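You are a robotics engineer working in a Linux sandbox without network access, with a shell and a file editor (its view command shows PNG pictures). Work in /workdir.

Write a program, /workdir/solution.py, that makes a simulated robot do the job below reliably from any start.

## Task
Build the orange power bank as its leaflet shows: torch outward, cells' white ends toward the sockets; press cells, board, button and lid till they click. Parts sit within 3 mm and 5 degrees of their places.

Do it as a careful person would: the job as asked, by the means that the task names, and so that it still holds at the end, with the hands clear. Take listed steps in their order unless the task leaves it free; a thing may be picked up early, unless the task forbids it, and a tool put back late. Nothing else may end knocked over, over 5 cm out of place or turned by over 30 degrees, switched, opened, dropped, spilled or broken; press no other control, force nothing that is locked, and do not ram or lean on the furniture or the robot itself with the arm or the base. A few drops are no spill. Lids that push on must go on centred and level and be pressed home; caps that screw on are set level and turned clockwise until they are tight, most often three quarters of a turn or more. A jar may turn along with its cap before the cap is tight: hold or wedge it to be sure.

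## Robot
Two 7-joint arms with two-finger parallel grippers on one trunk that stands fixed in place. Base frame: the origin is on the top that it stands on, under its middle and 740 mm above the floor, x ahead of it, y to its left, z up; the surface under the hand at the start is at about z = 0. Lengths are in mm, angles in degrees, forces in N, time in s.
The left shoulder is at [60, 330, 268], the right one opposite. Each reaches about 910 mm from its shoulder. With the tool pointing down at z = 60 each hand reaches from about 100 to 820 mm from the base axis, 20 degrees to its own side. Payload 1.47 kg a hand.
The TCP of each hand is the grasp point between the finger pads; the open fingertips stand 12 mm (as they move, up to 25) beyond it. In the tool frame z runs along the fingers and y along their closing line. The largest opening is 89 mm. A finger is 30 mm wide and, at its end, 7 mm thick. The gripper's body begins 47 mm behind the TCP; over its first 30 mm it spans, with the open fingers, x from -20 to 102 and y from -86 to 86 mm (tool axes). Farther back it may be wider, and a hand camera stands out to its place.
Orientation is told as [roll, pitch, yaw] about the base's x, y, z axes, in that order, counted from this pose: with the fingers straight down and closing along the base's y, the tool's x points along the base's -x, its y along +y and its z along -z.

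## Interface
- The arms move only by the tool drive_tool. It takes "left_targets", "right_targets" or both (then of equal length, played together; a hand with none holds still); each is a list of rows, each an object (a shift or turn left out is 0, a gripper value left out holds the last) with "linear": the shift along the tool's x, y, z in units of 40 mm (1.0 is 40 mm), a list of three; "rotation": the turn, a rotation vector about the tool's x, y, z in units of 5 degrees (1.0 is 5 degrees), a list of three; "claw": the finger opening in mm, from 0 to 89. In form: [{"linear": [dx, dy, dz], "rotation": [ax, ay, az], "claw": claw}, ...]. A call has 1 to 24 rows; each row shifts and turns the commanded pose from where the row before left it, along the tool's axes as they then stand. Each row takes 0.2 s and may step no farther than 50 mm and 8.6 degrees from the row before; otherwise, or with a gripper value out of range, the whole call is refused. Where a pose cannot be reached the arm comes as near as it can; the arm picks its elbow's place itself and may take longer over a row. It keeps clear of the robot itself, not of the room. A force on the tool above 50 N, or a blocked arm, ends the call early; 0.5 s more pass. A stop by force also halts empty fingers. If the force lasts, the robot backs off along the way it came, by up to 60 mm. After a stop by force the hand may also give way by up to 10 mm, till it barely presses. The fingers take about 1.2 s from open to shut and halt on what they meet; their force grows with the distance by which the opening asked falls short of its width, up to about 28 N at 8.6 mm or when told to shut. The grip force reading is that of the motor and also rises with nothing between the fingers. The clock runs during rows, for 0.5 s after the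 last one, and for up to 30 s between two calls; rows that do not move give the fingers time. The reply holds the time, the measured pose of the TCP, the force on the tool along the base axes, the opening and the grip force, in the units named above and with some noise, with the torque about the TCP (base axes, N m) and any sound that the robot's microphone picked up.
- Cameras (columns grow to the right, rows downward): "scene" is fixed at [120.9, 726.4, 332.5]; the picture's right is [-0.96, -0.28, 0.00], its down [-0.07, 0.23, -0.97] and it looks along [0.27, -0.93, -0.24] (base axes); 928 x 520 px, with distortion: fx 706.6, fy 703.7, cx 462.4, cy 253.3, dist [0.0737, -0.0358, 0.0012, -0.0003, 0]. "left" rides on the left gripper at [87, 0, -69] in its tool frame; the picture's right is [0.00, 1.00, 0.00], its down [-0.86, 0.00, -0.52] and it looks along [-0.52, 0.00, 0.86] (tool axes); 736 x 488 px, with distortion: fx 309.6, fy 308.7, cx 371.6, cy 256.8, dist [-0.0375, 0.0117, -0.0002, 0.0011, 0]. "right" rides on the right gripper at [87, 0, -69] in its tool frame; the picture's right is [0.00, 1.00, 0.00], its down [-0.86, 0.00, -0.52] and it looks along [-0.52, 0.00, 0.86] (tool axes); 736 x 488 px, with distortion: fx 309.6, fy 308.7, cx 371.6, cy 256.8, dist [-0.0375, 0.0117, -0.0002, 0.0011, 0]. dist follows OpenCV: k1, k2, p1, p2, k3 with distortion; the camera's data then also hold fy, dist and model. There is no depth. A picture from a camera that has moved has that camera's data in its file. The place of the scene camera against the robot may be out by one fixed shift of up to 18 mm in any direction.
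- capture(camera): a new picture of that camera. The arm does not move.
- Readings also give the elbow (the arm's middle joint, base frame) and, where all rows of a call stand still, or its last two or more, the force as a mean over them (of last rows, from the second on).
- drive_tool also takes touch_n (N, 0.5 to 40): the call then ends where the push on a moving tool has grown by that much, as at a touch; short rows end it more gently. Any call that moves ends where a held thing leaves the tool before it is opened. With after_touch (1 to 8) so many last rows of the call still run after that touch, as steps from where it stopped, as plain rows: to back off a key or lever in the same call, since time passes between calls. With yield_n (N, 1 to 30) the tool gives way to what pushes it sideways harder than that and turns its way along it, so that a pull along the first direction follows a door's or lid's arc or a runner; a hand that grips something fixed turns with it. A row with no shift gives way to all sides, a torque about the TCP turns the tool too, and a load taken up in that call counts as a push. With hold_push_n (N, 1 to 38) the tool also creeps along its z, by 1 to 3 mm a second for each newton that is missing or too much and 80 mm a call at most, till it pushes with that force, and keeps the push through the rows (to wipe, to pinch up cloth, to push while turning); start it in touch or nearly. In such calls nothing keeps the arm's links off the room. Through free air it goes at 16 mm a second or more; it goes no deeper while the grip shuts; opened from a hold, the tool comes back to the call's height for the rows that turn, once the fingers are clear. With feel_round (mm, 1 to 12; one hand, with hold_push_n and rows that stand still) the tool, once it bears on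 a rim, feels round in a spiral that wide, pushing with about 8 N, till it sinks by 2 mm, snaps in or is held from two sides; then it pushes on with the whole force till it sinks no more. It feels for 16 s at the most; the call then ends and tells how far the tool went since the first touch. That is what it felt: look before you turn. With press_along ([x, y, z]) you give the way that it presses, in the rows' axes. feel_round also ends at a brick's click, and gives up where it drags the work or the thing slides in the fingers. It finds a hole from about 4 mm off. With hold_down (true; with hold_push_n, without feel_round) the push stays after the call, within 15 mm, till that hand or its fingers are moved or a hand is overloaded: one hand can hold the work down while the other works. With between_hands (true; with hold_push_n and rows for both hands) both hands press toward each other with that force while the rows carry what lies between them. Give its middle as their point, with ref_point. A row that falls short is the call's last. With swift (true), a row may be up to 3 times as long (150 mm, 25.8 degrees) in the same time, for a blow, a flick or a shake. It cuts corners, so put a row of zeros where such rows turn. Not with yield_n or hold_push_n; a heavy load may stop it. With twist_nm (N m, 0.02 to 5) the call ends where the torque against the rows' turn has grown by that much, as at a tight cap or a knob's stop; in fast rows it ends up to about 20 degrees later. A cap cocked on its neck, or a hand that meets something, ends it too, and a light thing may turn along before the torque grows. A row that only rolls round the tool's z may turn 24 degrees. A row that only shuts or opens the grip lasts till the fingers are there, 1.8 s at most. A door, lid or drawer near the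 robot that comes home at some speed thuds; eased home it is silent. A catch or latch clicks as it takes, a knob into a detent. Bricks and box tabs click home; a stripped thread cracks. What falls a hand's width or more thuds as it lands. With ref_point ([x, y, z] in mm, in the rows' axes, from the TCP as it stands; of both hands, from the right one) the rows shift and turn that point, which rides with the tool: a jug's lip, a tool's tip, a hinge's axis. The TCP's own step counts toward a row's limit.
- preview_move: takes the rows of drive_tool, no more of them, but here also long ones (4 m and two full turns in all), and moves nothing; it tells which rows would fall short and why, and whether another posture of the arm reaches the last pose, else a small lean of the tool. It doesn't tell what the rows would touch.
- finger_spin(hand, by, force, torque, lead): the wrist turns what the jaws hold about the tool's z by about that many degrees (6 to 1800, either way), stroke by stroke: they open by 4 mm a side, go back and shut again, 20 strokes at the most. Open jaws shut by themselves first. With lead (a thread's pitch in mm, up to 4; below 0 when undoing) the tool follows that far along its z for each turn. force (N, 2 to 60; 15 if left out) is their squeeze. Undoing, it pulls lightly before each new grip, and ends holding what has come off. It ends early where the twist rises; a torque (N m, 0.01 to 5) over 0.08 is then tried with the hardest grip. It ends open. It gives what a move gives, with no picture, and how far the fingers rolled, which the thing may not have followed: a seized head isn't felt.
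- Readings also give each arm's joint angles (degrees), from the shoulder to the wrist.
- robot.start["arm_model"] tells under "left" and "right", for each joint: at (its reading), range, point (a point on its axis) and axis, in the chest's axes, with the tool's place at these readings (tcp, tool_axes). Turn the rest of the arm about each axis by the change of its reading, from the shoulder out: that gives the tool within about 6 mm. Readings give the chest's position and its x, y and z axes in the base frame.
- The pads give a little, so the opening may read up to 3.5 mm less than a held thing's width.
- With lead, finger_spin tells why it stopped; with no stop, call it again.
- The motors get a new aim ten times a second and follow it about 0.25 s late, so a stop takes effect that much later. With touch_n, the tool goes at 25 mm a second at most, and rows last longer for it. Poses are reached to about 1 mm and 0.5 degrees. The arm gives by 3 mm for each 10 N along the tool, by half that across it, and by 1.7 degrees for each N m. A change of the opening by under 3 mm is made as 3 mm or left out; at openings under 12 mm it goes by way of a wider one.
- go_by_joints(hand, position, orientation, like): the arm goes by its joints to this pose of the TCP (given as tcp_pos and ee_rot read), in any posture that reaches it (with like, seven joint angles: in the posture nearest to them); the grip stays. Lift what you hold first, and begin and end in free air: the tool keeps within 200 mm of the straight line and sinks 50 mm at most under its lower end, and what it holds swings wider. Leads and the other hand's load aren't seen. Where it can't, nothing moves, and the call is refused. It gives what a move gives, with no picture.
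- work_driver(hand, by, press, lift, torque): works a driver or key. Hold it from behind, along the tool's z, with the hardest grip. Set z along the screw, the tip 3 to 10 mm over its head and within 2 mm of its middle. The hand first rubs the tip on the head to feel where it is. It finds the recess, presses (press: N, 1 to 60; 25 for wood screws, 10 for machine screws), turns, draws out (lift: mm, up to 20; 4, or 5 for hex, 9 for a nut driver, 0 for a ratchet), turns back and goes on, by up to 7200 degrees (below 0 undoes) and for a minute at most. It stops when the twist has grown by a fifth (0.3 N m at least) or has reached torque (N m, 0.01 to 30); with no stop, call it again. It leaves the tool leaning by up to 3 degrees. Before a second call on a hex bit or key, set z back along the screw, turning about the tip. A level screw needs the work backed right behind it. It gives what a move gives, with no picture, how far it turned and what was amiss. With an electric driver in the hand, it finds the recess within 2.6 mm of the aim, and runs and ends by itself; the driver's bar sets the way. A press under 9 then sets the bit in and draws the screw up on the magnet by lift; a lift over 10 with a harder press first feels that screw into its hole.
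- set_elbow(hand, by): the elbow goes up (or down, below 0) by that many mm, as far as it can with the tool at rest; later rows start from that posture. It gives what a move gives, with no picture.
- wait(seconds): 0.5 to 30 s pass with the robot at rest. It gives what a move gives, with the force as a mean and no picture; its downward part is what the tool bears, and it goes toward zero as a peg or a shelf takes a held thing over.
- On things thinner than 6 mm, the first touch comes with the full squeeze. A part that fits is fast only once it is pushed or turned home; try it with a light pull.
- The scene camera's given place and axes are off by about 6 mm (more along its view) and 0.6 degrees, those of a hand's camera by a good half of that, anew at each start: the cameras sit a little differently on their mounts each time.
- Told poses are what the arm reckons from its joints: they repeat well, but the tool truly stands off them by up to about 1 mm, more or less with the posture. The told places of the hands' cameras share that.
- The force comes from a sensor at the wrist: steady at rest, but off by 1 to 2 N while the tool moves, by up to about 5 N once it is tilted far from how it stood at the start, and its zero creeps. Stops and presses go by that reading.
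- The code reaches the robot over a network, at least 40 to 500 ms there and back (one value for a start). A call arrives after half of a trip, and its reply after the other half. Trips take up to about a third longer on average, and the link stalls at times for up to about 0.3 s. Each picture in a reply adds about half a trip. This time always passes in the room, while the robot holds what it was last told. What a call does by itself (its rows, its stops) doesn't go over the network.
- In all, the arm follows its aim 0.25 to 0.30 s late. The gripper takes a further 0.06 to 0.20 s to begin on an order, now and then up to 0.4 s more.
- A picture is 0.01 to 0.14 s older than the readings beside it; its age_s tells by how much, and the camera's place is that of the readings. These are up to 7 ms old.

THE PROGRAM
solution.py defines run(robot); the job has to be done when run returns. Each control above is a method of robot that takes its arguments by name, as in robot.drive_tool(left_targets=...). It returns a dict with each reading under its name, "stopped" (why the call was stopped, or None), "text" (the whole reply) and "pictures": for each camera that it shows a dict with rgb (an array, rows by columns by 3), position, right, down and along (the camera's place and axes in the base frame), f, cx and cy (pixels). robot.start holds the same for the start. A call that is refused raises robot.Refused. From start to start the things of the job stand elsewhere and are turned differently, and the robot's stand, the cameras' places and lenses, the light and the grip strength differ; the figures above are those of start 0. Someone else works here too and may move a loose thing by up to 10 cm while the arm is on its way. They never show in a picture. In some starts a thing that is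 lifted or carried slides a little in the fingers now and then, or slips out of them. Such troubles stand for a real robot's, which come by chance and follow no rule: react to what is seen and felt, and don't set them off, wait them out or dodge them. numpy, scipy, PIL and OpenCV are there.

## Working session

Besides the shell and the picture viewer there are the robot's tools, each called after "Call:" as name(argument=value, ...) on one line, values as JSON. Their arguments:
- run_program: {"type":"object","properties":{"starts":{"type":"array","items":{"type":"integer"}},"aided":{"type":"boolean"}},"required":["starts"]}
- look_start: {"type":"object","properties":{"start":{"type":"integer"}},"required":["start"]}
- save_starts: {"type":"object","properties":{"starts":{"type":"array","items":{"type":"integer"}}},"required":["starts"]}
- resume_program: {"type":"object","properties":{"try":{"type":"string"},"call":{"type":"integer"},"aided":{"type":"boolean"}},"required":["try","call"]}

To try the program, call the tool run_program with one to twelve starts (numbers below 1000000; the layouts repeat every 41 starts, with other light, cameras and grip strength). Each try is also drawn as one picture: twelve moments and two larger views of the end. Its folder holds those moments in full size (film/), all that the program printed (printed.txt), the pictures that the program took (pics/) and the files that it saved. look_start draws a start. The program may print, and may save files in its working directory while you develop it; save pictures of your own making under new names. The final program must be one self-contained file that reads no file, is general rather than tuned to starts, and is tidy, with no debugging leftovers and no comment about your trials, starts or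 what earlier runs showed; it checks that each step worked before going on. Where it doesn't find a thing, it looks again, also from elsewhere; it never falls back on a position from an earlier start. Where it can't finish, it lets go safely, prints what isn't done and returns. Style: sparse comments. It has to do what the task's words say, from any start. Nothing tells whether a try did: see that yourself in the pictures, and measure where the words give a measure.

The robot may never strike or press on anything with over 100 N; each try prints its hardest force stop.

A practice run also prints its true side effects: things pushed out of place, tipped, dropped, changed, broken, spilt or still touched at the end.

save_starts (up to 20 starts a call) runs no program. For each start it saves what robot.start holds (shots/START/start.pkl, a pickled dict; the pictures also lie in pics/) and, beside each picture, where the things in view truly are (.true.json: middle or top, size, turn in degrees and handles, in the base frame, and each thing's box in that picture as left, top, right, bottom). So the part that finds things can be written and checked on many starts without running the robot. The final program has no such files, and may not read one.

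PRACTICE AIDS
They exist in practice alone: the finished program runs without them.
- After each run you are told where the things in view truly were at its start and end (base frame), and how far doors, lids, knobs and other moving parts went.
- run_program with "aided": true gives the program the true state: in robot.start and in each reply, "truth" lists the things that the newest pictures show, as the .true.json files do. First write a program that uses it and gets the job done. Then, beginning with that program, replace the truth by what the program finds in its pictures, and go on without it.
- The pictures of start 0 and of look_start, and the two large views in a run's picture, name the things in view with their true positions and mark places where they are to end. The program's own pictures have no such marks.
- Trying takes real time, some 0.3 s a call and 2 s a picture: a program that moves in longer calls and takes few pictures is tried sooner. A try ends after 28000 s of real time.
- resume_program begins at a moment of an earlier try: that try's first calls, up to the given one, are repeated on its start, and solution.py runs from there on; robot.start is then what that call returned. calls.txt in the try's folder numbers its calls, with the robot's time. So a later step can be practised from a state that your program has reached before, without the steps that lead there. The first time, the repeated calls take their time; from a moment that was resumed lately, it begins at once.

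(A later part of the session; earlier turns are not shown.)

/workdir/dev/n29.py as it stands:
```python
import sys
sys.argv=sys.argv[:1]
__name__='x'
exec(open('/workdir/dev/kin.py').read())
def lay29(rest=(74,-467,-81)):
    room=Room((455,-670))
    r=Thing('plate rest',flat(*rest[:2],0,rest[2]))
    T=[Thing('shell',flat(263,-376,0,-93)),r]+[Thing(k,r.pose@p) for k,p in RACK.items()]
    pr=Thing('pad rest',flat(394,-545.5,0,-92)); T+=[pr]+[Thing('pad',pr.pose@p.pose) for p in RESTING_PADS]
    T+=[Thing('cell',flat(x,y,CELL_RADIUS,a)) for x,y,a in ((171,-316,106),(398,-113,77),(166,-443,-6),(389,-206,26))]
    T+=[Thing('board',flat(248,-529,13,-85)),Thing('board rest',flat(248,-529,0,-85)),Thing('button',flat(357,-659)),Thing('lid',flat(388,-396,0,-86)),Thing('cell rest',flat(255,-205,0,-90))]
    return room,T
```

View /tmp/a.png

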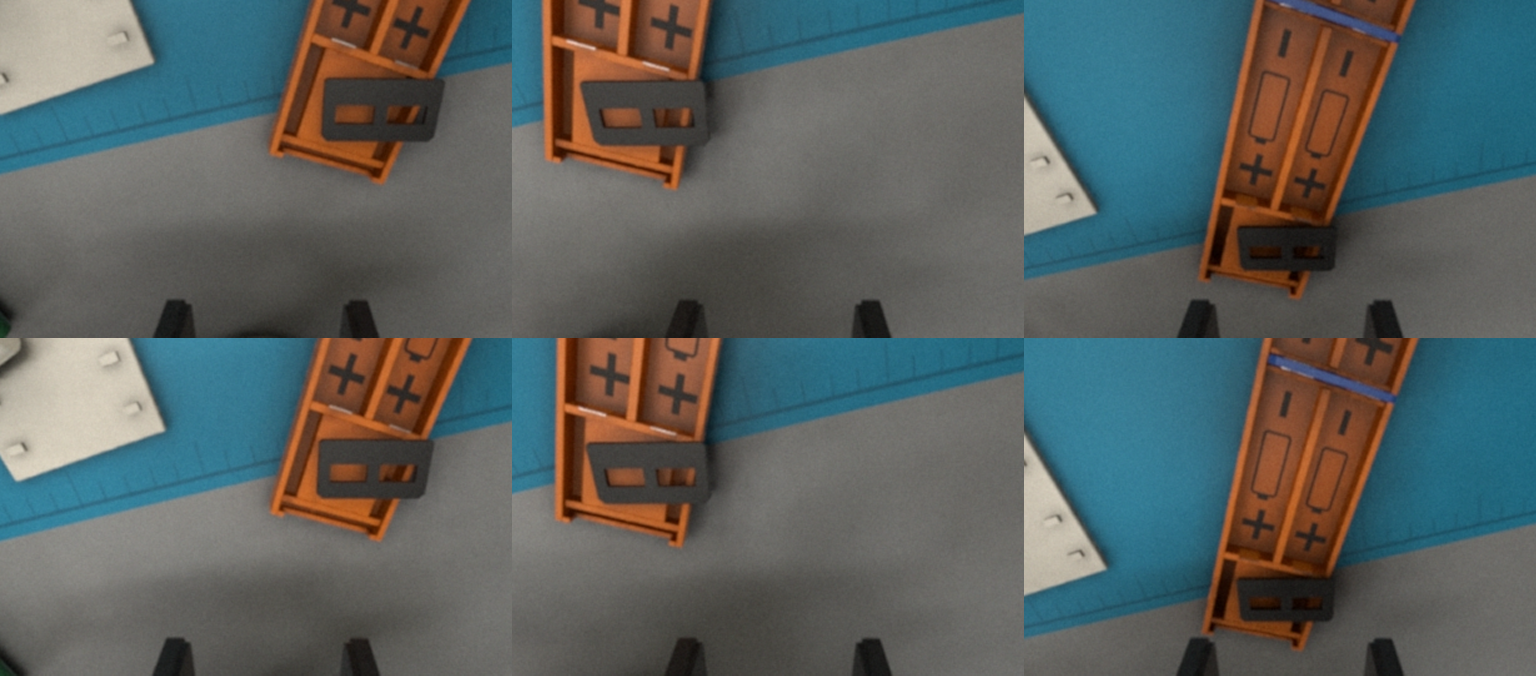

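```bash
cd /workdir; wc -l src/*.py; cat /tmp/r5.py; cat dev/replay.py
```

```text
   390 src/a_kin.py
   142 src/b_arms.py
   286 src/c_see.py
   252 src/d_parts.py
   316 src/e_find.py
   868 src/f_job.py
    11 src/g_run.py
  2265 total
exec(open('/workdir/dev/replay.py').read())
del Thing.among
run='086_start296'
ns=sorted(int(f.split('/')[-1].split('_')[0]) for f in glob.glob('/workdir/runs/%s/pics/*.png'%run)); ns=[n for n in ns if n>4]
M={'left':mount_of(run,ns[:3])}
shots=[shot_of(run,n,0,M['left']).among(FIXTURES,2.) for n in ns[3:6]]
B=Rep(); B.mount=M; c=np.array(mat_corner(shots))-[5,0]; B.room=Room(c)
C=Chart(shots,B.room); B.shell=find_shell(C,None,[]); B.take_stock(C,False)
for i in range(2): B.fitted.append(Thing(*B.todo.pop(0)))
B.shell.pose=flat(220,-109,0,152); B.lost['socket plate']=flat(150,-80,20,152)
shots=[shot_of(run,n,0,M['left']).among(FIXTURES,2.) for n in (180,183,187,191,196)]; C=Chart(shots,B.room)
B.shell=find_shell(C,B.shell,B.fitted); B.take_stock(C,False)
th=[t for t in B.loose if 'socket' in t.kind]; print([(t.kind,t.pose[:3,3],yaw_of(t.pose),tilt_of(t.pose)) for t in th])
pickle.dump((M,c,B.shell.pose,[(t.kind,t.pose,t.stray) for t in B.loose],{k:t.pose for k,t in B.rests.items()}),open('/tmp/s296.pkl','wb'))
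"""Rebuilds shots from the pictures of an unaided run."""
import sys,glob,json
exec(open('/workdir/dev/n29.py').read())
def pic(run,n):
    f=[f for f in glob.glob('/workdir/runs/%s/pics/%03d_*.png'%(run,n)) if 'scene' not in f][0]
    d=json.load(open(f[:-4]+'.json')); d['rgb']=cv2.imread(f)[...,::-1]
    axes=Rotation.from_matrix(np.array([d[k] for k in ("right","down","along")],float).T).as_matrix()
    tool=frame(d['position'],axes)@inv(frame((87,0,-69),NOMINAL_MOUNT[:3,:3]))
    return d,tool[:3,3],f.split('_')[-1][:-4]
def shot_of(run,n,opening,mount=NOMINAL_MOUNT):
    d,tcp,h=pic(run,n); s=Shot(d,tcp,opening,mount); s.blinds=[(finger_shape(round(opening)),s.tool@FINGER_SEAT,1.0)]; return s
def mount_of(run,ns):
    views=[]
    for n,w in zip(ns,(88.8,50,15)):
        s=shot_of(run,n,w); s.camera,s.blinds=NOMINAL_MOUNT,[]; views.append((s,finger_shape(w)))
    seat,_=fit(views,FINGER_SEAT,[4,3,4,.4,.4,.4]); seat,share=fit(views,seat,[1,1,1,.3,.3,.3],False)
    print('mount',share,untwist(inv(FINGER_SEAT)@seat)); return FINGER_SEAT@inv(seat)@NOMINAL_MOUNT
def said(s,what,kind,a=None,b=None,c=None):
    if what in('find','confirm','hunt'):
        if what=='hunt': print('   %s %s %.2f %.2f %s yaw %.0f tilt %.0f'%(what,kind,a,b,c[:3,3],yaw_of(c),tilt_of(c)))
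    elif isinstance(a,np.ndarray): print(what,kind,untwist(inv(a)@b),c)
    elif what=='plan': print(what,kind,a.hand,a.cost)
    else: print(what,kind,a,b,c)
Chart.note=said
class Rep(Builder):
    note=said
    def __init__(s): super().__init__(Fake())
```

```bash
cd /workdir; cat src/f_job.py
```

```text
# ---------------------------------------------------------------- the job

HOVER = 42.0
ROCKING = 4.0
SURVEYS = [(340, [(290, 320), (290, 120), (320, 520)]), (270, [(330, 660), (200, 480), (370, 400), (200, 250), (370, 170)])]
SQUEEZE = {"pad": 4.5}
SHELL_SITES = [(28, 45, 0), (20, 45, 60), (13, 45, 220), (20, 100, 330), (13, 100, 450)]  # gap, effort of reaching, price
SIDE_VIEWS = [(-55, 42), (-25, 45), (10, 45), (-55, 0), (35, 0)]
LID_VIEWS = [(-10, 80), (-45, 76), (25, 76), (-10, 68), (-70, 68), (50, 68)]
Reach = collections.namedtuple("Reach", "cost pose posture opening lift")
NO_REACH = Reach(np.inf, None, None, None, None)
Plan = collections.namedtuple("Plan", "cost hand thing grasp pick put")


def finger_room(tool, opening, things, heights=(0, 5, 10, 16)):
    """The least gap that the fingers keep to the table and to these things as they come down to a pose."""
    fingers = finger_shape(round(opening))
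    points = apply(tool @ FINGER_SEAT, np.vstack([fingers.points[::2], fingers.hull[-32:]]))
    gap = points[:, 2].min()
    balls = BALLS[BALLS[:, 0] == 7]
    points = np.vstack([points + h * UP for h in heights] + [apply(tool, balls[:, 1:4])])
    radii = np.r_[np.zeros(len(points) - len(balls)), balls[:, 4] + 2]
    for thing in things:
        if norm(thing.pose[:2, 3] - tool[:2, 3]) < 240:
            gap = min(gap, (thing.shape.distance(apply(inv(thing.pose), points)) - radii).min())
    return gap


def least_lift(kind, tool, opening, things):
    """How far over its place a part has to be let go so that the fingers can open."""
    lifts = np.arange(0, {"cell": 13.5, "pad": 6}.get(kind, 2.5), 0.5)
    return next((h for h in lifts if finger_room(raised(tool, h), opening, things, (0, 3)) > 0.3), np.inf)


def rear_of(thing, pose):
    return apply(pose, thing.shape.corners)[:, 0].min()


def level(pose):
    return flat(*pose[:3, 3], yaw_of(pose))


class Builder(Arms):
    def __init__(self, robot):
        super().__init__(robot)
        self.mount = {}
        self.hand = "left"
        self.shell = None
        self.todo = list(STEPS)
        self.loose, self.fitted, self.rests = [], [], {}
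        self.lost, self.misread, self.barred = {}, [], []
        self.stale, self.settled = True, False
        self.clicks_before, self.fumbles, self.pad_alarms = 0, 0, 0

    def built(self):
        return [Thing(thing.kind, self.shell.pose @ thing.pose) for thing in self.fitted]

    def around(self, but=None):
        things = self.loose + list(self.rests.values()) + FIXTURES + [self.shell]
        return [thing for thing in things + (self.built() if but is not self.shell else []) if thing is not but]

    def clicked(self):
        return self.clicks > self.clicks_before

    def held(self, shot):
        return [Thing(self.load.thing.kind, shot.tool @ self.load.offset)] if self.load else []

    # ------------------------------------------------------------ looking

    def look(self, hand):
        self.read(self.robot.wait(seconds=0.5))
        picture = self.robot.capture(camera=hand)["pictures"][hand]
        shot = Shot(picture, self.pose(hand)[:3, 3], self.width(hand), self.mount.get(hand, NOMINAL_MOUNT))
        shot.blinds = [(finger_shape(round(shot.opening)), shot.tool @ FINGER_SEAT, 1.0)]
        return shot

    def find_room(self):
        """Places the room by the work mat, as the hands see it from where they stand or from higher up."""
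        for _ in range(3):
            with contextlib.suppress(Missing):
                return Room(np.array(mat_corner([self.look(hand) for hand in HANDS])) - [6, 0])
            for hand in HANDS:
                self.line(hand, raised(self.aim[hand], 30))
        raise Trouble("the work mat is not to be seen")

    def calibrate(self, hand):
        """Finds how the camera sits on the hand from where it sees the fingers."""
        views = []
        for opening in (89, 50, 15):
            self.claw(hand, opening)
            shot = self.look(hand)
            shot.camera, shot.blinds = NOMINAL_MOUNT, []
            views.append((shot, finger_shape(shot.opening)))
        seat, _ = fit(views, FINGER_SEAT, [4, 3, 4, 0.4, 0.4, 0.4])
        seat, share = fit(views, seat, [1, 1, 1, 0.3, 0.3, 0.3], False)
        self.note("calibrated", hand, share, untwist(inv(FINGER_SEAT) @ seat))
        if share < 0.6:
            raise Trouble("the %s camera does not see its fingers" % hand)
        self.mount[hand] = FINGER_SEAT @ inv(seat) @ NOMINAL_MOUNT

    def view_from(self, x, y, height, hands=HANDS):
        """Pictures (one, or none if it is out of reach) from over this point of the table."""
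        options = []
        for hand in [self.load.hand] if self.load else hands:
            for yaw, lean in itertools.product((0, 180, 90, -90), (28, 16)):
                tool = down(0, 0, 0, yaw) @ frame(rot=turn_about(1, lean))
                camera = tool @ NOMINAL_MOUNT
                tool[:3, 3] = np.array([x, y, 0]) + camera[:3, 2] * height / camera[2, 2] - camera[:3, 3]
                cost, chain = choose_posture(self.room, hand, [tool], PARKED[other(hand)], self.bulk(hand), self.joints(hand), 4.0)
                if chain:
                    options.append((cost + 30 * (hand != self.hand) + 30 * (yaw % 180 != 0) - lean, hand, chain[0]))
        for _, hand, posture in sorted(options, key=lambda option: option[0])[:3]:
            try:
                self.go(hand, posture)
            except Barred:
                continue
            if not self.load:
                self.claw(hand, 0)
            shot = self.look(hand)
            return [shot.among(FIXTURES + self.held(shot), 2.0)]
        return []

    def wanted(self):
        """The parts still to be fitted that are not in a hand."""
        return collections.Counter(kind for kind, _ in self.todo) - collections.Counter([self.load.thing.part] if self.load else [])

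    def lacking(self):
        return self.wanted() - collections.Counter(thing.part for thing in self.loose)

    def survey(self):
        """Looks the table over for the shell and for the parts that are still to be fitted."""
        self.rise(self.hand)
        shots = []
        for part, side in itertools.product(set(self.lost) & set(self.wanted()), SIDES):
            shots += self.view_from(self.lost[part][0, 3], self.lost[part][1, 3] + 60 * side, 220)
        for height, spots in SURVEYS:
            for x, y in spots:
                shots += self.view_from(x, self.room.mat_right + y, height)
            for _ in range(2):
                gap = Chart(shots, self.room).gap()
                shots += [] if gap is None else self.view_from(min(gap[0], self.room.front - 110), gap[1], height)
            if self.shell is None:
                self.room = Room(np.array(mat_corner(shots)) - [5, 0])
            shell = find_shell(Chart(shots, self.room), self.shell, self.fitted)
            if shell and not np.any([shot.shows(apply(shell.pose, shell.shape.corners[:8])) for shot in shots], 0).all():
                shots += self.view_from(*shell.pose[:2, 3], height)
                shell = find_shell(Chart(shots, self.room), self.shell, self.fitted)
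            self.shell = shell or self.shell
            if self.shell:
                self.take_stock(Chart(shots, self.room), thorough=height == SURVEYS[-1][0])
            self.note("stock", len(shots), int(bool(shell)), dict(self.lacking()))
            if shell and not self.lacking():
                break
        if self.shell is None:
            raise Missing("the shell is not to be seen")
        self.stale = False

    def take_stock(self, chart, thorough):
        """Brings the poses of the loose parts and of the rests up to date."""
        wanted = self.wanted() - collections.Counter({part: 2 for part in self.lost if part not in ("cell", "lid")})
        stood_up = [t for t in self.loose if t.kind in SLOTS and t.kind in self.lost and not t.stray and t not in dict(self.misread)]
        self.loose = find_as_laid_out(chart, self.shell, wanted, self.rests)
        for thing in self.loose:
            thing.stray = thing.part in self.lost
        for thing in stood_up:
            self.loose += chart.confirm(thing.kind, thing.pose)
        for rest in self.rests.values() if self.lost else ():
            rest.pose = chart.follow(rest)
        for part in list(self.lacking().elements()):
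            seats = [self.shell.pose @ seat for kind, seat in self.todo if kind == part]
            slots = []
            if part == "pad":
                slots = [seat @ flat(x, y) for seat in seats for x, y in ((0, 0), (0, -12), (0, 12), (-8, 0), (8, 0))]
                slots += [rest.pose @ pad.pose for rest in self.rests.values() if rest.kind == "pad rest" for pad in RESTING_PADS]
            elif part in RACK:
                slots = seats + [rest.pose @ RACK[part] for rest in self.rests.values() if rest.kind == "plate rest"]
            if thorough or part in self.lost:
                self.loose += chart.hunt(part, self.lost.get(part, self.shell.pose), self.around(), self.misread, slots,
                                         0.14 if thorough else 0.25)

    def side_looks(self, hand, shifts, count):
        """Pictures from beside the place where the hand hovers, one from each side at most."""
        home, posture, shots = self.aim[hand], self.joints(hand), {}
        ahead = unit(np.cross(home[:3, 1], -UP))
        for (along, across), side in itertools.product(shifts, SIDES):
            if len(shots) < count and side not in shots:
                if self.glide(hand, frame(along * ahead + side * across * np.cross(-UP, ahead)) @ home):
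                    shots[side] = self.look(hand)
                self.travel(hand, posture)
        return list(shots.values())

    def sight(self, hand, thing):
        """Measures a loose part from the hovering hand."""
        shots = self.side_looks(hand, SIDE_VIEWS, 1 + (thing.part in SLOTS or thing.stray)) + [self.look(hand)]
        shots = [shot.among(self.around(thing) + (self.built() if thing is self.shell else [])) for shot in shots]
        sigma = thing.play(3, 2 if thing.kind == "cell" or thing.stray else 1.5, 3)
        views = [(shot, thing.shape) for shot in shots]
        pose, share = fit(views, thing.pose, sigma)
        self.note("sight", thing.kind, thing.pose, pose, share)
        rivals = []
        if thing.kind == "torch plate":
            self.note("lens", "", lens_glow(shots, pose), lens_glow(shots, pose @ HALF_TURN))
            rivals = [(pose @ HALF_TURN, lens_glow(shots, pose @ HALF_TURN) - lens_glow(shots, pose) - 0.08)]
        elif thing.kind == "lying button":
            misfits = [sum(outline_misfit(shot, ROUND_TOPPED, T) for shot in shots) for T in (pose, pose @ HALF_TURN)]
            thing.sure -= misfits[0] - misfits[1]
            rivals = [(pose @ HALF_TURN, -thing.sure)]
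            thing.sure = abs(thing.sure) + 0.1
            self.note("ends", thing.kind, misfits[0], misfits[1])
        elif thing.part not in ("shell", "pad", "button") and thing.kind not in SLOTS:
            pattern = Pattern([Thing(thing.kind, np.eye(4))])
            merit = share + pattern.match(shots, pose) + 0.1 * (thing.kind not in FALLEN)
            fits = [fit(views, pose @ turn, sigma) for turn in [HALF_TURN] + MISTAKES.get(thing.kind, [])]
            rivals = [(turned, rival + pattern.match(shots, turned) - merit) for turned, rival in fits if rival > 0.5]
            self.note("way", thing.kind, merit, [round(lead, 2) for _, lead in rivals])
        for turned, lead in rivals:
            if lead > 0:
                thing.pose = turned if thing.stray else level(turned)
                raise Barred("the %s lies the other way round" % thing.part)
        if share < (0.65 if thing.part == "button" else 0.5):
            raise Missing("the %s is not where it was" % thing.part)
        pose = level(pose) if thing.kind in SLOTS or (thing.kind in FALLEN and tilt_of(pose) < 3.5) else pose
        thing.pose = thing.grounded(pose) if thing.stray else pose

    def sight_shell(self, shots, doubt, cover=()):
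        """Measures the shell together with the parts that are fast in it, since its own ends are often hidden."""
        built = self.built()
        views = [(shot.among(built + self.held(shot) + list(cover), 1.0), self.shell.shape) for shot in shots]
        for thing, placed in zip(self.fitted, built):
            if len(built) > 3 and thing.kind not in ("cell", "pad"):
                others = [t for t in built if t is not placed] + [self.shell, *cover]
                shape = Shape([solid.moved(thing.pose) for solid in thing.shape.solids], 3.0)
                views += [(shot.among(others + self.held(shot), 0.4), shape) for shot in shots]
        pose, share = (fit_lengthwise if doubt > 2 else fit)(views, self.shell.pose, [doubt, doubt, 0.8, 0.1, 0.1, doubt / 2])
        self.note("shell", "", self.shell.pose, pose, share)
        if share < 0.6:
            raise Missing("the shell is not where it was")
        self.shell.pose = level(pose)

    def sight_load(self, shot):
        """Measures how the part sits between the fingers."""
        load = self.load
        guess = shot.tool @ load.offset
        closing = np.abs(load.offset[1, :3])
        for doubt in (1.5,) if load.thing.kind in SLOTS else (1.5, 4):
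            pose, share = fit([(shot, load.thing.shape)], guess, doubt * np.r_[1.02 - closing, 0.03 + 1.4 * closing])
            self.note("load", load.thing.kind, guess, pose, share)
            if share > 0.65:
                if norm(apply(pose, load.thing.shape.corners) - apply(guess, load.thing.shape.corners)).max() > MANNERS[load.thing.kind].slide:
                    load.offset = inv(shot.tool) @ pose
                    self.note("slid", load.thing.kind)
                return
        if share < 0.35 and load.thing.kind not in SLOTS:
            raise Stuck("the %s sits badly in the fingers" % load.thing.kind)

    # ------------------------------------------------------------ planning

    def is_barred(self, hand, tool):
        return any(h == hand and norm(untwist(inv(T) @ tool)) < 6 for h, T in self.barred)

    def posture(self, hand, tool, opening, near):
        if self.is_barred(hand, tool):
            return np.inf, None
        cost, chain = choose_posture(self.room, hand, [raised(tool, HOVER), tool], PARKED[other(hand)], finger_balls(opening), near, 4.0)
        return cost, chain and chain[0]

    def reach_part(self, hand, thing, grasp):
        best, things = NO_REACH, self.around(thing)
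        for twin, price in twins_of(thing.kind):
            pose = thing.pose @ twin
            tool = pose @ grasp.pose
            gap, opening = max((min(finger_room(tool, w, things), 3) + w / 100, w)
                               for w in (max(grasp.width + slack, 14) for slack in ((7,) if grasp.probe else (12, 6))))
            gap = min(gap, finger_room(tool, grasp.width, things, (0,)) + 1) if thing.stray else gap
< truncated lines 277-597 >
...f.loose if thing.part == kind]
            in_the_way = [thing for thing in things if beneath(self.shell, apply(thing.pose, thing.shape.points[::5]), 0).any()]
            things = in_the_way or things
            if not things:
                raise Missing("no %s is to be seen" % kind)
            first = things[0]
            slotted = first.kind in SLOTS and any(beneath(t, first.pose[None, :3, 3], 0)[0] for t in (self.shell, *self.rests.values()))
            if first.kind in SLOTS and first.stray and not slotted and self.shove(first):
                raise Missing("the %s had to be laid over to show which way is up" % kind)
            if first.stray and self.fumbles > 2 and not slotted and self.shove(first):
                self.fumbles = 0
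                raise Missing("the %s had to be pushed clear" % kind)
            if first.kind in FALLEN:
                moved = self.relay(things, stand=not first.stray) or self.relay(things, stand=first.stray)
            elif (kind == "lid" and in_the_way or kind == "pad" and tilt_of(first.pose) > 6) and self.relay(things):
                moved = True
            else:
                plan = self.plan(things, self.seats(kind, seat))
                self.note("plan", kind, plan)
                if plan.hand:
                    return self.take(plan)
                moved = self.relay(things) if self.is_handy(self.shell.pose) else self.shift_shell()
            if not moved:
                if not slotted and self.shove(first):
                    raise Missing("the %s had to be pushed clear" % kind)
                if not self.make_room(first):
                    break
        self.barred.clear()
        self.misread += [(first, 0.1)] * first.stray
        raise Missing("the %s cannot be brought to its place" % kind)

    def in_slot(self, seat, leeway):
        """Whether the held plate has sunk into its slot and not beside it. Feeling for the slot may have dragged the shell."""
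        self.sight_shell([self.look(self.load.hand)], 3)
        off = inv(self.shell.pose @ seat) @ self.pose(self.load.hand) @ self.load.offset
        self.note("slot", self.load.thing.kind, round(off[0, 3], 1), round(off[1, 3], 1))
        return abs(off[0, 3]) < leeway

    def check_pads(self, shots):
        """The pads lie loose, so one that has been shifted has to be laid again before the lid goes on."""
        built, count = self.built(), len(self.todo)
        for thing, pad in zip(self.fitted[-2:], built[-2:]):
            others = [t for t in built if t is not pad] + [self.shell]
            views = [(shot.among(others + self.held(shot)), pad.shape) for shot in shots]
            pose, share = fit_lengthwise(views, pad.pose, [2, 2, 0.7, 1, 1, 1.5])
            self.note("pads", "pad", pad.pose, pose, share)
            if share < 0.5 or norm((pose - pad.pose)[:2, 3]) > 3:
                self.fitted.remove(thing)
                self.todo.insert(0, ("pad", thing.pose))
                self.lost["pad"] = pose
        if len(self.todo) > count:
            self.pad_alarms += 1
            raise Stuck("a pad has left its place")

    def insert(self, kind, seat):
        load, manner = self.load, MANNERS[kind]
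        if load.thing.kind != kind or not load.grasp.direct:
            raise Stuck("the %s was on its way to the table" % load.thing.part)
        hand = load.hand
        put = self.reach_place(hand, self.seats(kind, seat), load.thing, inv(load.offset), load.grasp.width, self.joints(hand))
        if put.posture is None:
            raise Stuck("the %s cannot be put in as it is held" % kind)
        seat = inv(self.shell.pose) @ put.pose
        self.hover(hand, put.posture, raised(put.pose @ inv(load.offset), put.lift))
        for i, nudge in enumerate(manner.nudges):
            if i % 3 == 0 or kind == "lid":
                self.line(hand, raised(self.shell.pose @ seat @ inv(load.offset), HOVER), 8)
                shots = self.side_looks(hand, LID_VIEWS, 2) if kind == "lid" else []
                shot = self.look(hand)
                self.sight_load(shot)
                self.sight_shell(shots + [shot], 2.5)
                if kind == "lid" and self.pad_alarms < 4:
                    self.check_pads(shots + [shot])
            if kind != "lid":
                self.line(hand, raised(self.shell.pose @ seat @ inv(load.offset), 24 if kind == "cell" else 17), 8)
                self.sight_shell([self.look(hand)], 2.5 if i else 1)
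            goal = self.shell.pose @ seat @ flat(*nudge) @ inv(load.offset)
            lift = min(least_lift(kind, goal, put.opening, self.around()), put.lift + 4) if kind == "cell" else put.lift
            entry = max(lift, manner.entry) + 2.5
            height = self.hook_on(goal, SIDES[i % 2]) if kind == "lid" else self.lower(goal, entry, lift or -1.5 * (kind != "pad"))
            if kind in SLOTS:
                if height < manner.proud and self.in_slot(seat, 2.4 if height > -1.7 else 1.5):
                    self.line(hand, raised(self.aim[hand], 1))
                    return self.release(put.opening)
            elif self.clicked() or height < max(manner.proud, lift + 1.2) or (kind == "cell" and i > 4 and height < entry):
                return self.release(put.opening)
            self.line(hand, raised(self.aim[hand], max(entry - height, 0) + 3), 4)
        raise Stuck("the %s does not go into its place" % kind)

    def check(self, kind, seat):
        """Looks whether the part sits in its place."""
        hand = self.hand
        self.claw(hand, 30 if kind in SLOTS else 60)
        shot = self.look(hand)
        if kind != "lid":
            self.sight_shell([shot], 2.5, [Thing(kind, self.shell.pose @ seat)])
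        views = [(shot.among([self.shell] + self.built()), SHAPES[kind])]
        place, turns = self.shell.pose @ seat, {"cell": (0.02, 1, 1.5), "button": (0.02, 0.02, 0.02)}.get(kind, (1, 1, 1.5))
        pose, share = (fit_lengthwise if kind == "pad" else fit)(views, place, np.r_[2, 2, 0.7, turns])
        self.note("check", kind, place, pose, share)
        self.note("paint", kind, Pattern([Thing(kind, np.eye(4))]).match([views[0][0]], pose))
        if share < (0.7 if kind == "pad" else 0.45):
            self.lost[kind] = place
            raise Missing("the %s is not in its place" % kind)
        askew = norm((pose - place)[:2, 3]) > MANNERS[kind].leeway or abs(wrap(yaw_of(pose) - yaw_of(place))) > 3.5
        if askew and not (kind in PRESS_SPOTS and self.clicked()):
            self.loose.append(Thing(kind, level(pose), kind not in SLOTS))
            raise Barred("the %s lies askew" % kind)

    def unhook(self, seat, tool):
        """Wipes the fingertips in over both ends of a cell's bay, so that an end that lies on a rib drops in."""
        for side in SIDES:
            start, end = (frame(self.shell.pose[:3, :3] @ (side * x, 0, 4)) @ tool for x in (53, 39))
            self.line(self.hand, raised(tool, 16))
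            if self.open_line(self.hand, start):
                self.line(self.hand, raised(start, 12))
                if not self.line(self.hand, start, 2, touch_n=3):
                    self.line(self.hand, end, 1.5, touch_n=6)
                self.line(self.hand, raised(self.aim[self.hand], 12), 4)
        self.line(self.hand, raised(tool, HOVER))
        self.check("cell", seat)

    def point_at(self, spot, grasps):
        """Brings a shut hand over a spot, held in the easiest of these ways, and returns the tool's pose on the spot."""
        options = [(*self.posture(hand, spot @ grasp.pose, 0, self.joints(hand)), hand, grasp) for hand in HANDS for grasp in grasps]
        for _, posture, hand, grasp in sorted((o for o in options if o[1] is not None), key=lambda o: o[0] + o[3].price):
            with contextlib.suppress(Barred):
                self.make_ready(hand, 0)
                self.hover(hand, posture, spot @ grasp.pose)
                return spot @ grasp.pose
        return None

    def poise(self, kind, seat, point):
        """Readies a shut hand for pressing on a point of a seated part and returns the tool's pose there."""
        spot = self.shell.pose @ seat @ frame(point)
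        for tool in (spot @ grasp.pose for grasp in POINTING):
            if norm(untwist(inv(self.aim[self.hand]) @ tool)[3:]) < 30 and self.open_line(self.hand, raised(tool, 20), tool, raised(tool, HOVER)):
                self.claw(self.hand, 0)
                return tool
        tool, before = self.point_at(spot, POINTING), self.shell.pose
        if tool is None:
            raise Trouble("no hand reaches the spot to be pressed")
        if kind != "lid":
            self.sight_shell([self.look(self.hand)], 2.5, [Thing(kind, before @ seat)])
        return self.shell.pose @ inv(before) @ tool

    def press(self, kind, seat):
        """Presses a part with the shut fingers till it clicks."""
        for spot in PRESS_SPOTS.get(kind, ()):
            if self.clicked():
                return
            goal = self.poise(kind, seat, spot)
            hand = self.hand
            self.line(hand, raised(goal, 20))
            if not self.line(hand, raised(goal, 10), 4, touch_n=3):
                self.line(hand, raised(goal, -3), 1.2, touch_n=3)
            self.note("touch", kind, goal, self.pose(hand), self.force(hand))
            height = self.pose(hand)[2, 3] - goal[2, 3]
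            if kind == "cell" and spot[0] == 0 and height > 2.5:
                self.unhook(seat, goal)
                continue
            if kind != "cell" and height > 4.5:
                self.line(hand, raised(goal, HOVER), 8)
                break
            for _ in range(16):
                force = self.force(hand)
                if self.clicked() or force[2] > 45 or self.pose(hand)[2, 3] < goal[2, 3] - 4.5:
                    break
                aside = ((goal - self.pose(hand))[:3, 3] + 0.15 * force) * [1, 1, 0]
                self.line(hand, frame(0.5 * aside - min(2.5, (49 - force[2]) / 3.5) * UP) @ self.aim[hand], 1.3, rest=1)
            self.note("pressed", kind, goal, self.pose(hand), (self.force(hand), self.clicked()))
            self.line(hand, raised(goal, 6), 4)
            self.line(hand, raised(goal, HOVER))
        if kind in PRESS_SPOTS and not self.clicked():
            upturned = kind == "button" and kind in self.lost
            self.loose.append(Thing("upturned button" if upturned else kind, self.shell.pose @ seat, True))
            raise Barred("the %s does not click" % kind)

    def rock(self):
        """Tips the closed bank a little onto either end, so that a plate that leans in its slot falls upright."""
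        plan = self.plan([self.shell], [(self.shell.pose, 0)])
        if not plan.hand:
            raise Missing("no hand reaches round the closed bank")
        hand, opening = plan.hand, plan.pick.opening
        self.make_ready(hand, opening)
        self.hover(hand, plan.pick.posture, self.shell.pose @ plan.grasp.pose)
        self.claw(hand, opening)
        self.sight_shell([self.look(hand)], 2.5)
        offset = self.grip(hand, self.shell, plan.grasp, opening)
        self.load, home = Load(hand, self.shell, plan.grasp, offset, self.width(hand)), self.aim[hand]
        for end in SIDES:
            edge = self.shell.pose @ flat(94 * end, 0)
            self.line(hand, edge @ frame(rot=turn_about(1, ROCKING * end)) @ inv(edge) @ home, 0.6, rest=2)
            self.line(hand, home, 0.6, rest=2)
        self.release(opening)
        self.settled = True

    def fallen_home(self):
        """Whether a part that is due lies in a seat already; that step is then brought forward."""
        for (i, (kind, seat)), thing in itertools.product(enumerate(self.todo), self.loose):
            off = inv(self.shell.pose @ seat) @ thing.pose
            askew = abs(wrap(yaw_of(off), {"pad": 180, "button": 1}.get(kind, 360)))
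            if (kind == thing.kind == self.todo[0][0] and (kind != "lid" or self.clicked()) and askew < 4 + 4 * self.clicked()
                    and norm(off[:2, 3]) < MANNERS[kind].leeway + 3 * self.clicked() and off[2, 3] < MANNERS[kind].proud):
                self.todo.insert(0, self.todo.pop(i))
                self.loose.remove(thing)
                return True
        return False

    def advance(self, trouble):
        """Fits the next part, after making up for the last trouble."""
        if isinstance(trouble, Stuck):
            self.put_back()
        surveyed = self.stale
        if surveyed:
            self.survey()
        if not self.todo:
            return self.rock()
        at_home = (surveyed or self.clicked()) and not self.load and self.fallen_home()
        if not (self.fitted or self.load or at_home):
            handy = self.is_handy(self.shell.pose)
            if not handy or rear_of(self.shell, self.shell.pose) < 70:
                self.shift_shell(needed=not handy)
        if not (self.load or at_home) and self.todo[0][0] == "cell" and self.wanted()["cell"] % 2 == 0:
            self.order_lanes()
        kind, seat = self.todo[0]
        if at_home:
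            tool = self.poise(kind, seat, (0, 0, 10))
            self.line(self.hand, raised(tool, HOVER))
        else:
            if not self.load:
                self.fetch(kind, seat)
            self.clicks_before = self.clicks
            self.insert(kind, seat)
        self.check(kind, seat)
        self.press(kind, seat)
        self.fitted.append(Thing(*self.todo.pop(0)))
        self.clicks_before = self.clicks

    def build(self):
        self.room = self.room or self.find_room()
        trouble, setbacks = None, collections.Counter()
        while not self.settled:
            try:
                self.advance(trouble)
                trouble = None
            except (Barred, Missing, Slipped, Stuck, np.linalg.LinAlgError, self.robot.Refused) as error:
                trouble = error
                self.note("again", trouble)
                self.stale |= not isinstance(error, Barred)
                setbacks[len(self.todo)] += 1 if isinstance(error, Barred) else 2
                if setbacks[len(self.todo)] > 36:
                    raise
                if isinstance(error, Slipped):
                    self.lost[error.part] = error.pose
                    self.read(self.robot.wait(seconds=1.5))

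    def let_down(self):
        hand = self.load.hand
        self.line(hand, raised(self.aim[hand], -self.aim[hand][2, 3]), 3, touch_n=4)
        self.release(min(self.width(hand) + 10, 89))

    def withdraw(self):
        """Sets down what a hand still holds and takes the hand away."""
        for way in (self.put_back, self.let_down):
            with contextlib.suppress(Trouble, self.robot.Refused):
                if self.load:
                    way()
        with contextlib.suppress(Trouble, self.robot.Refused):
            if self.room:
                self.rise(self.hand)
                self.travel(self.hand, PARKED[self.hand])
```

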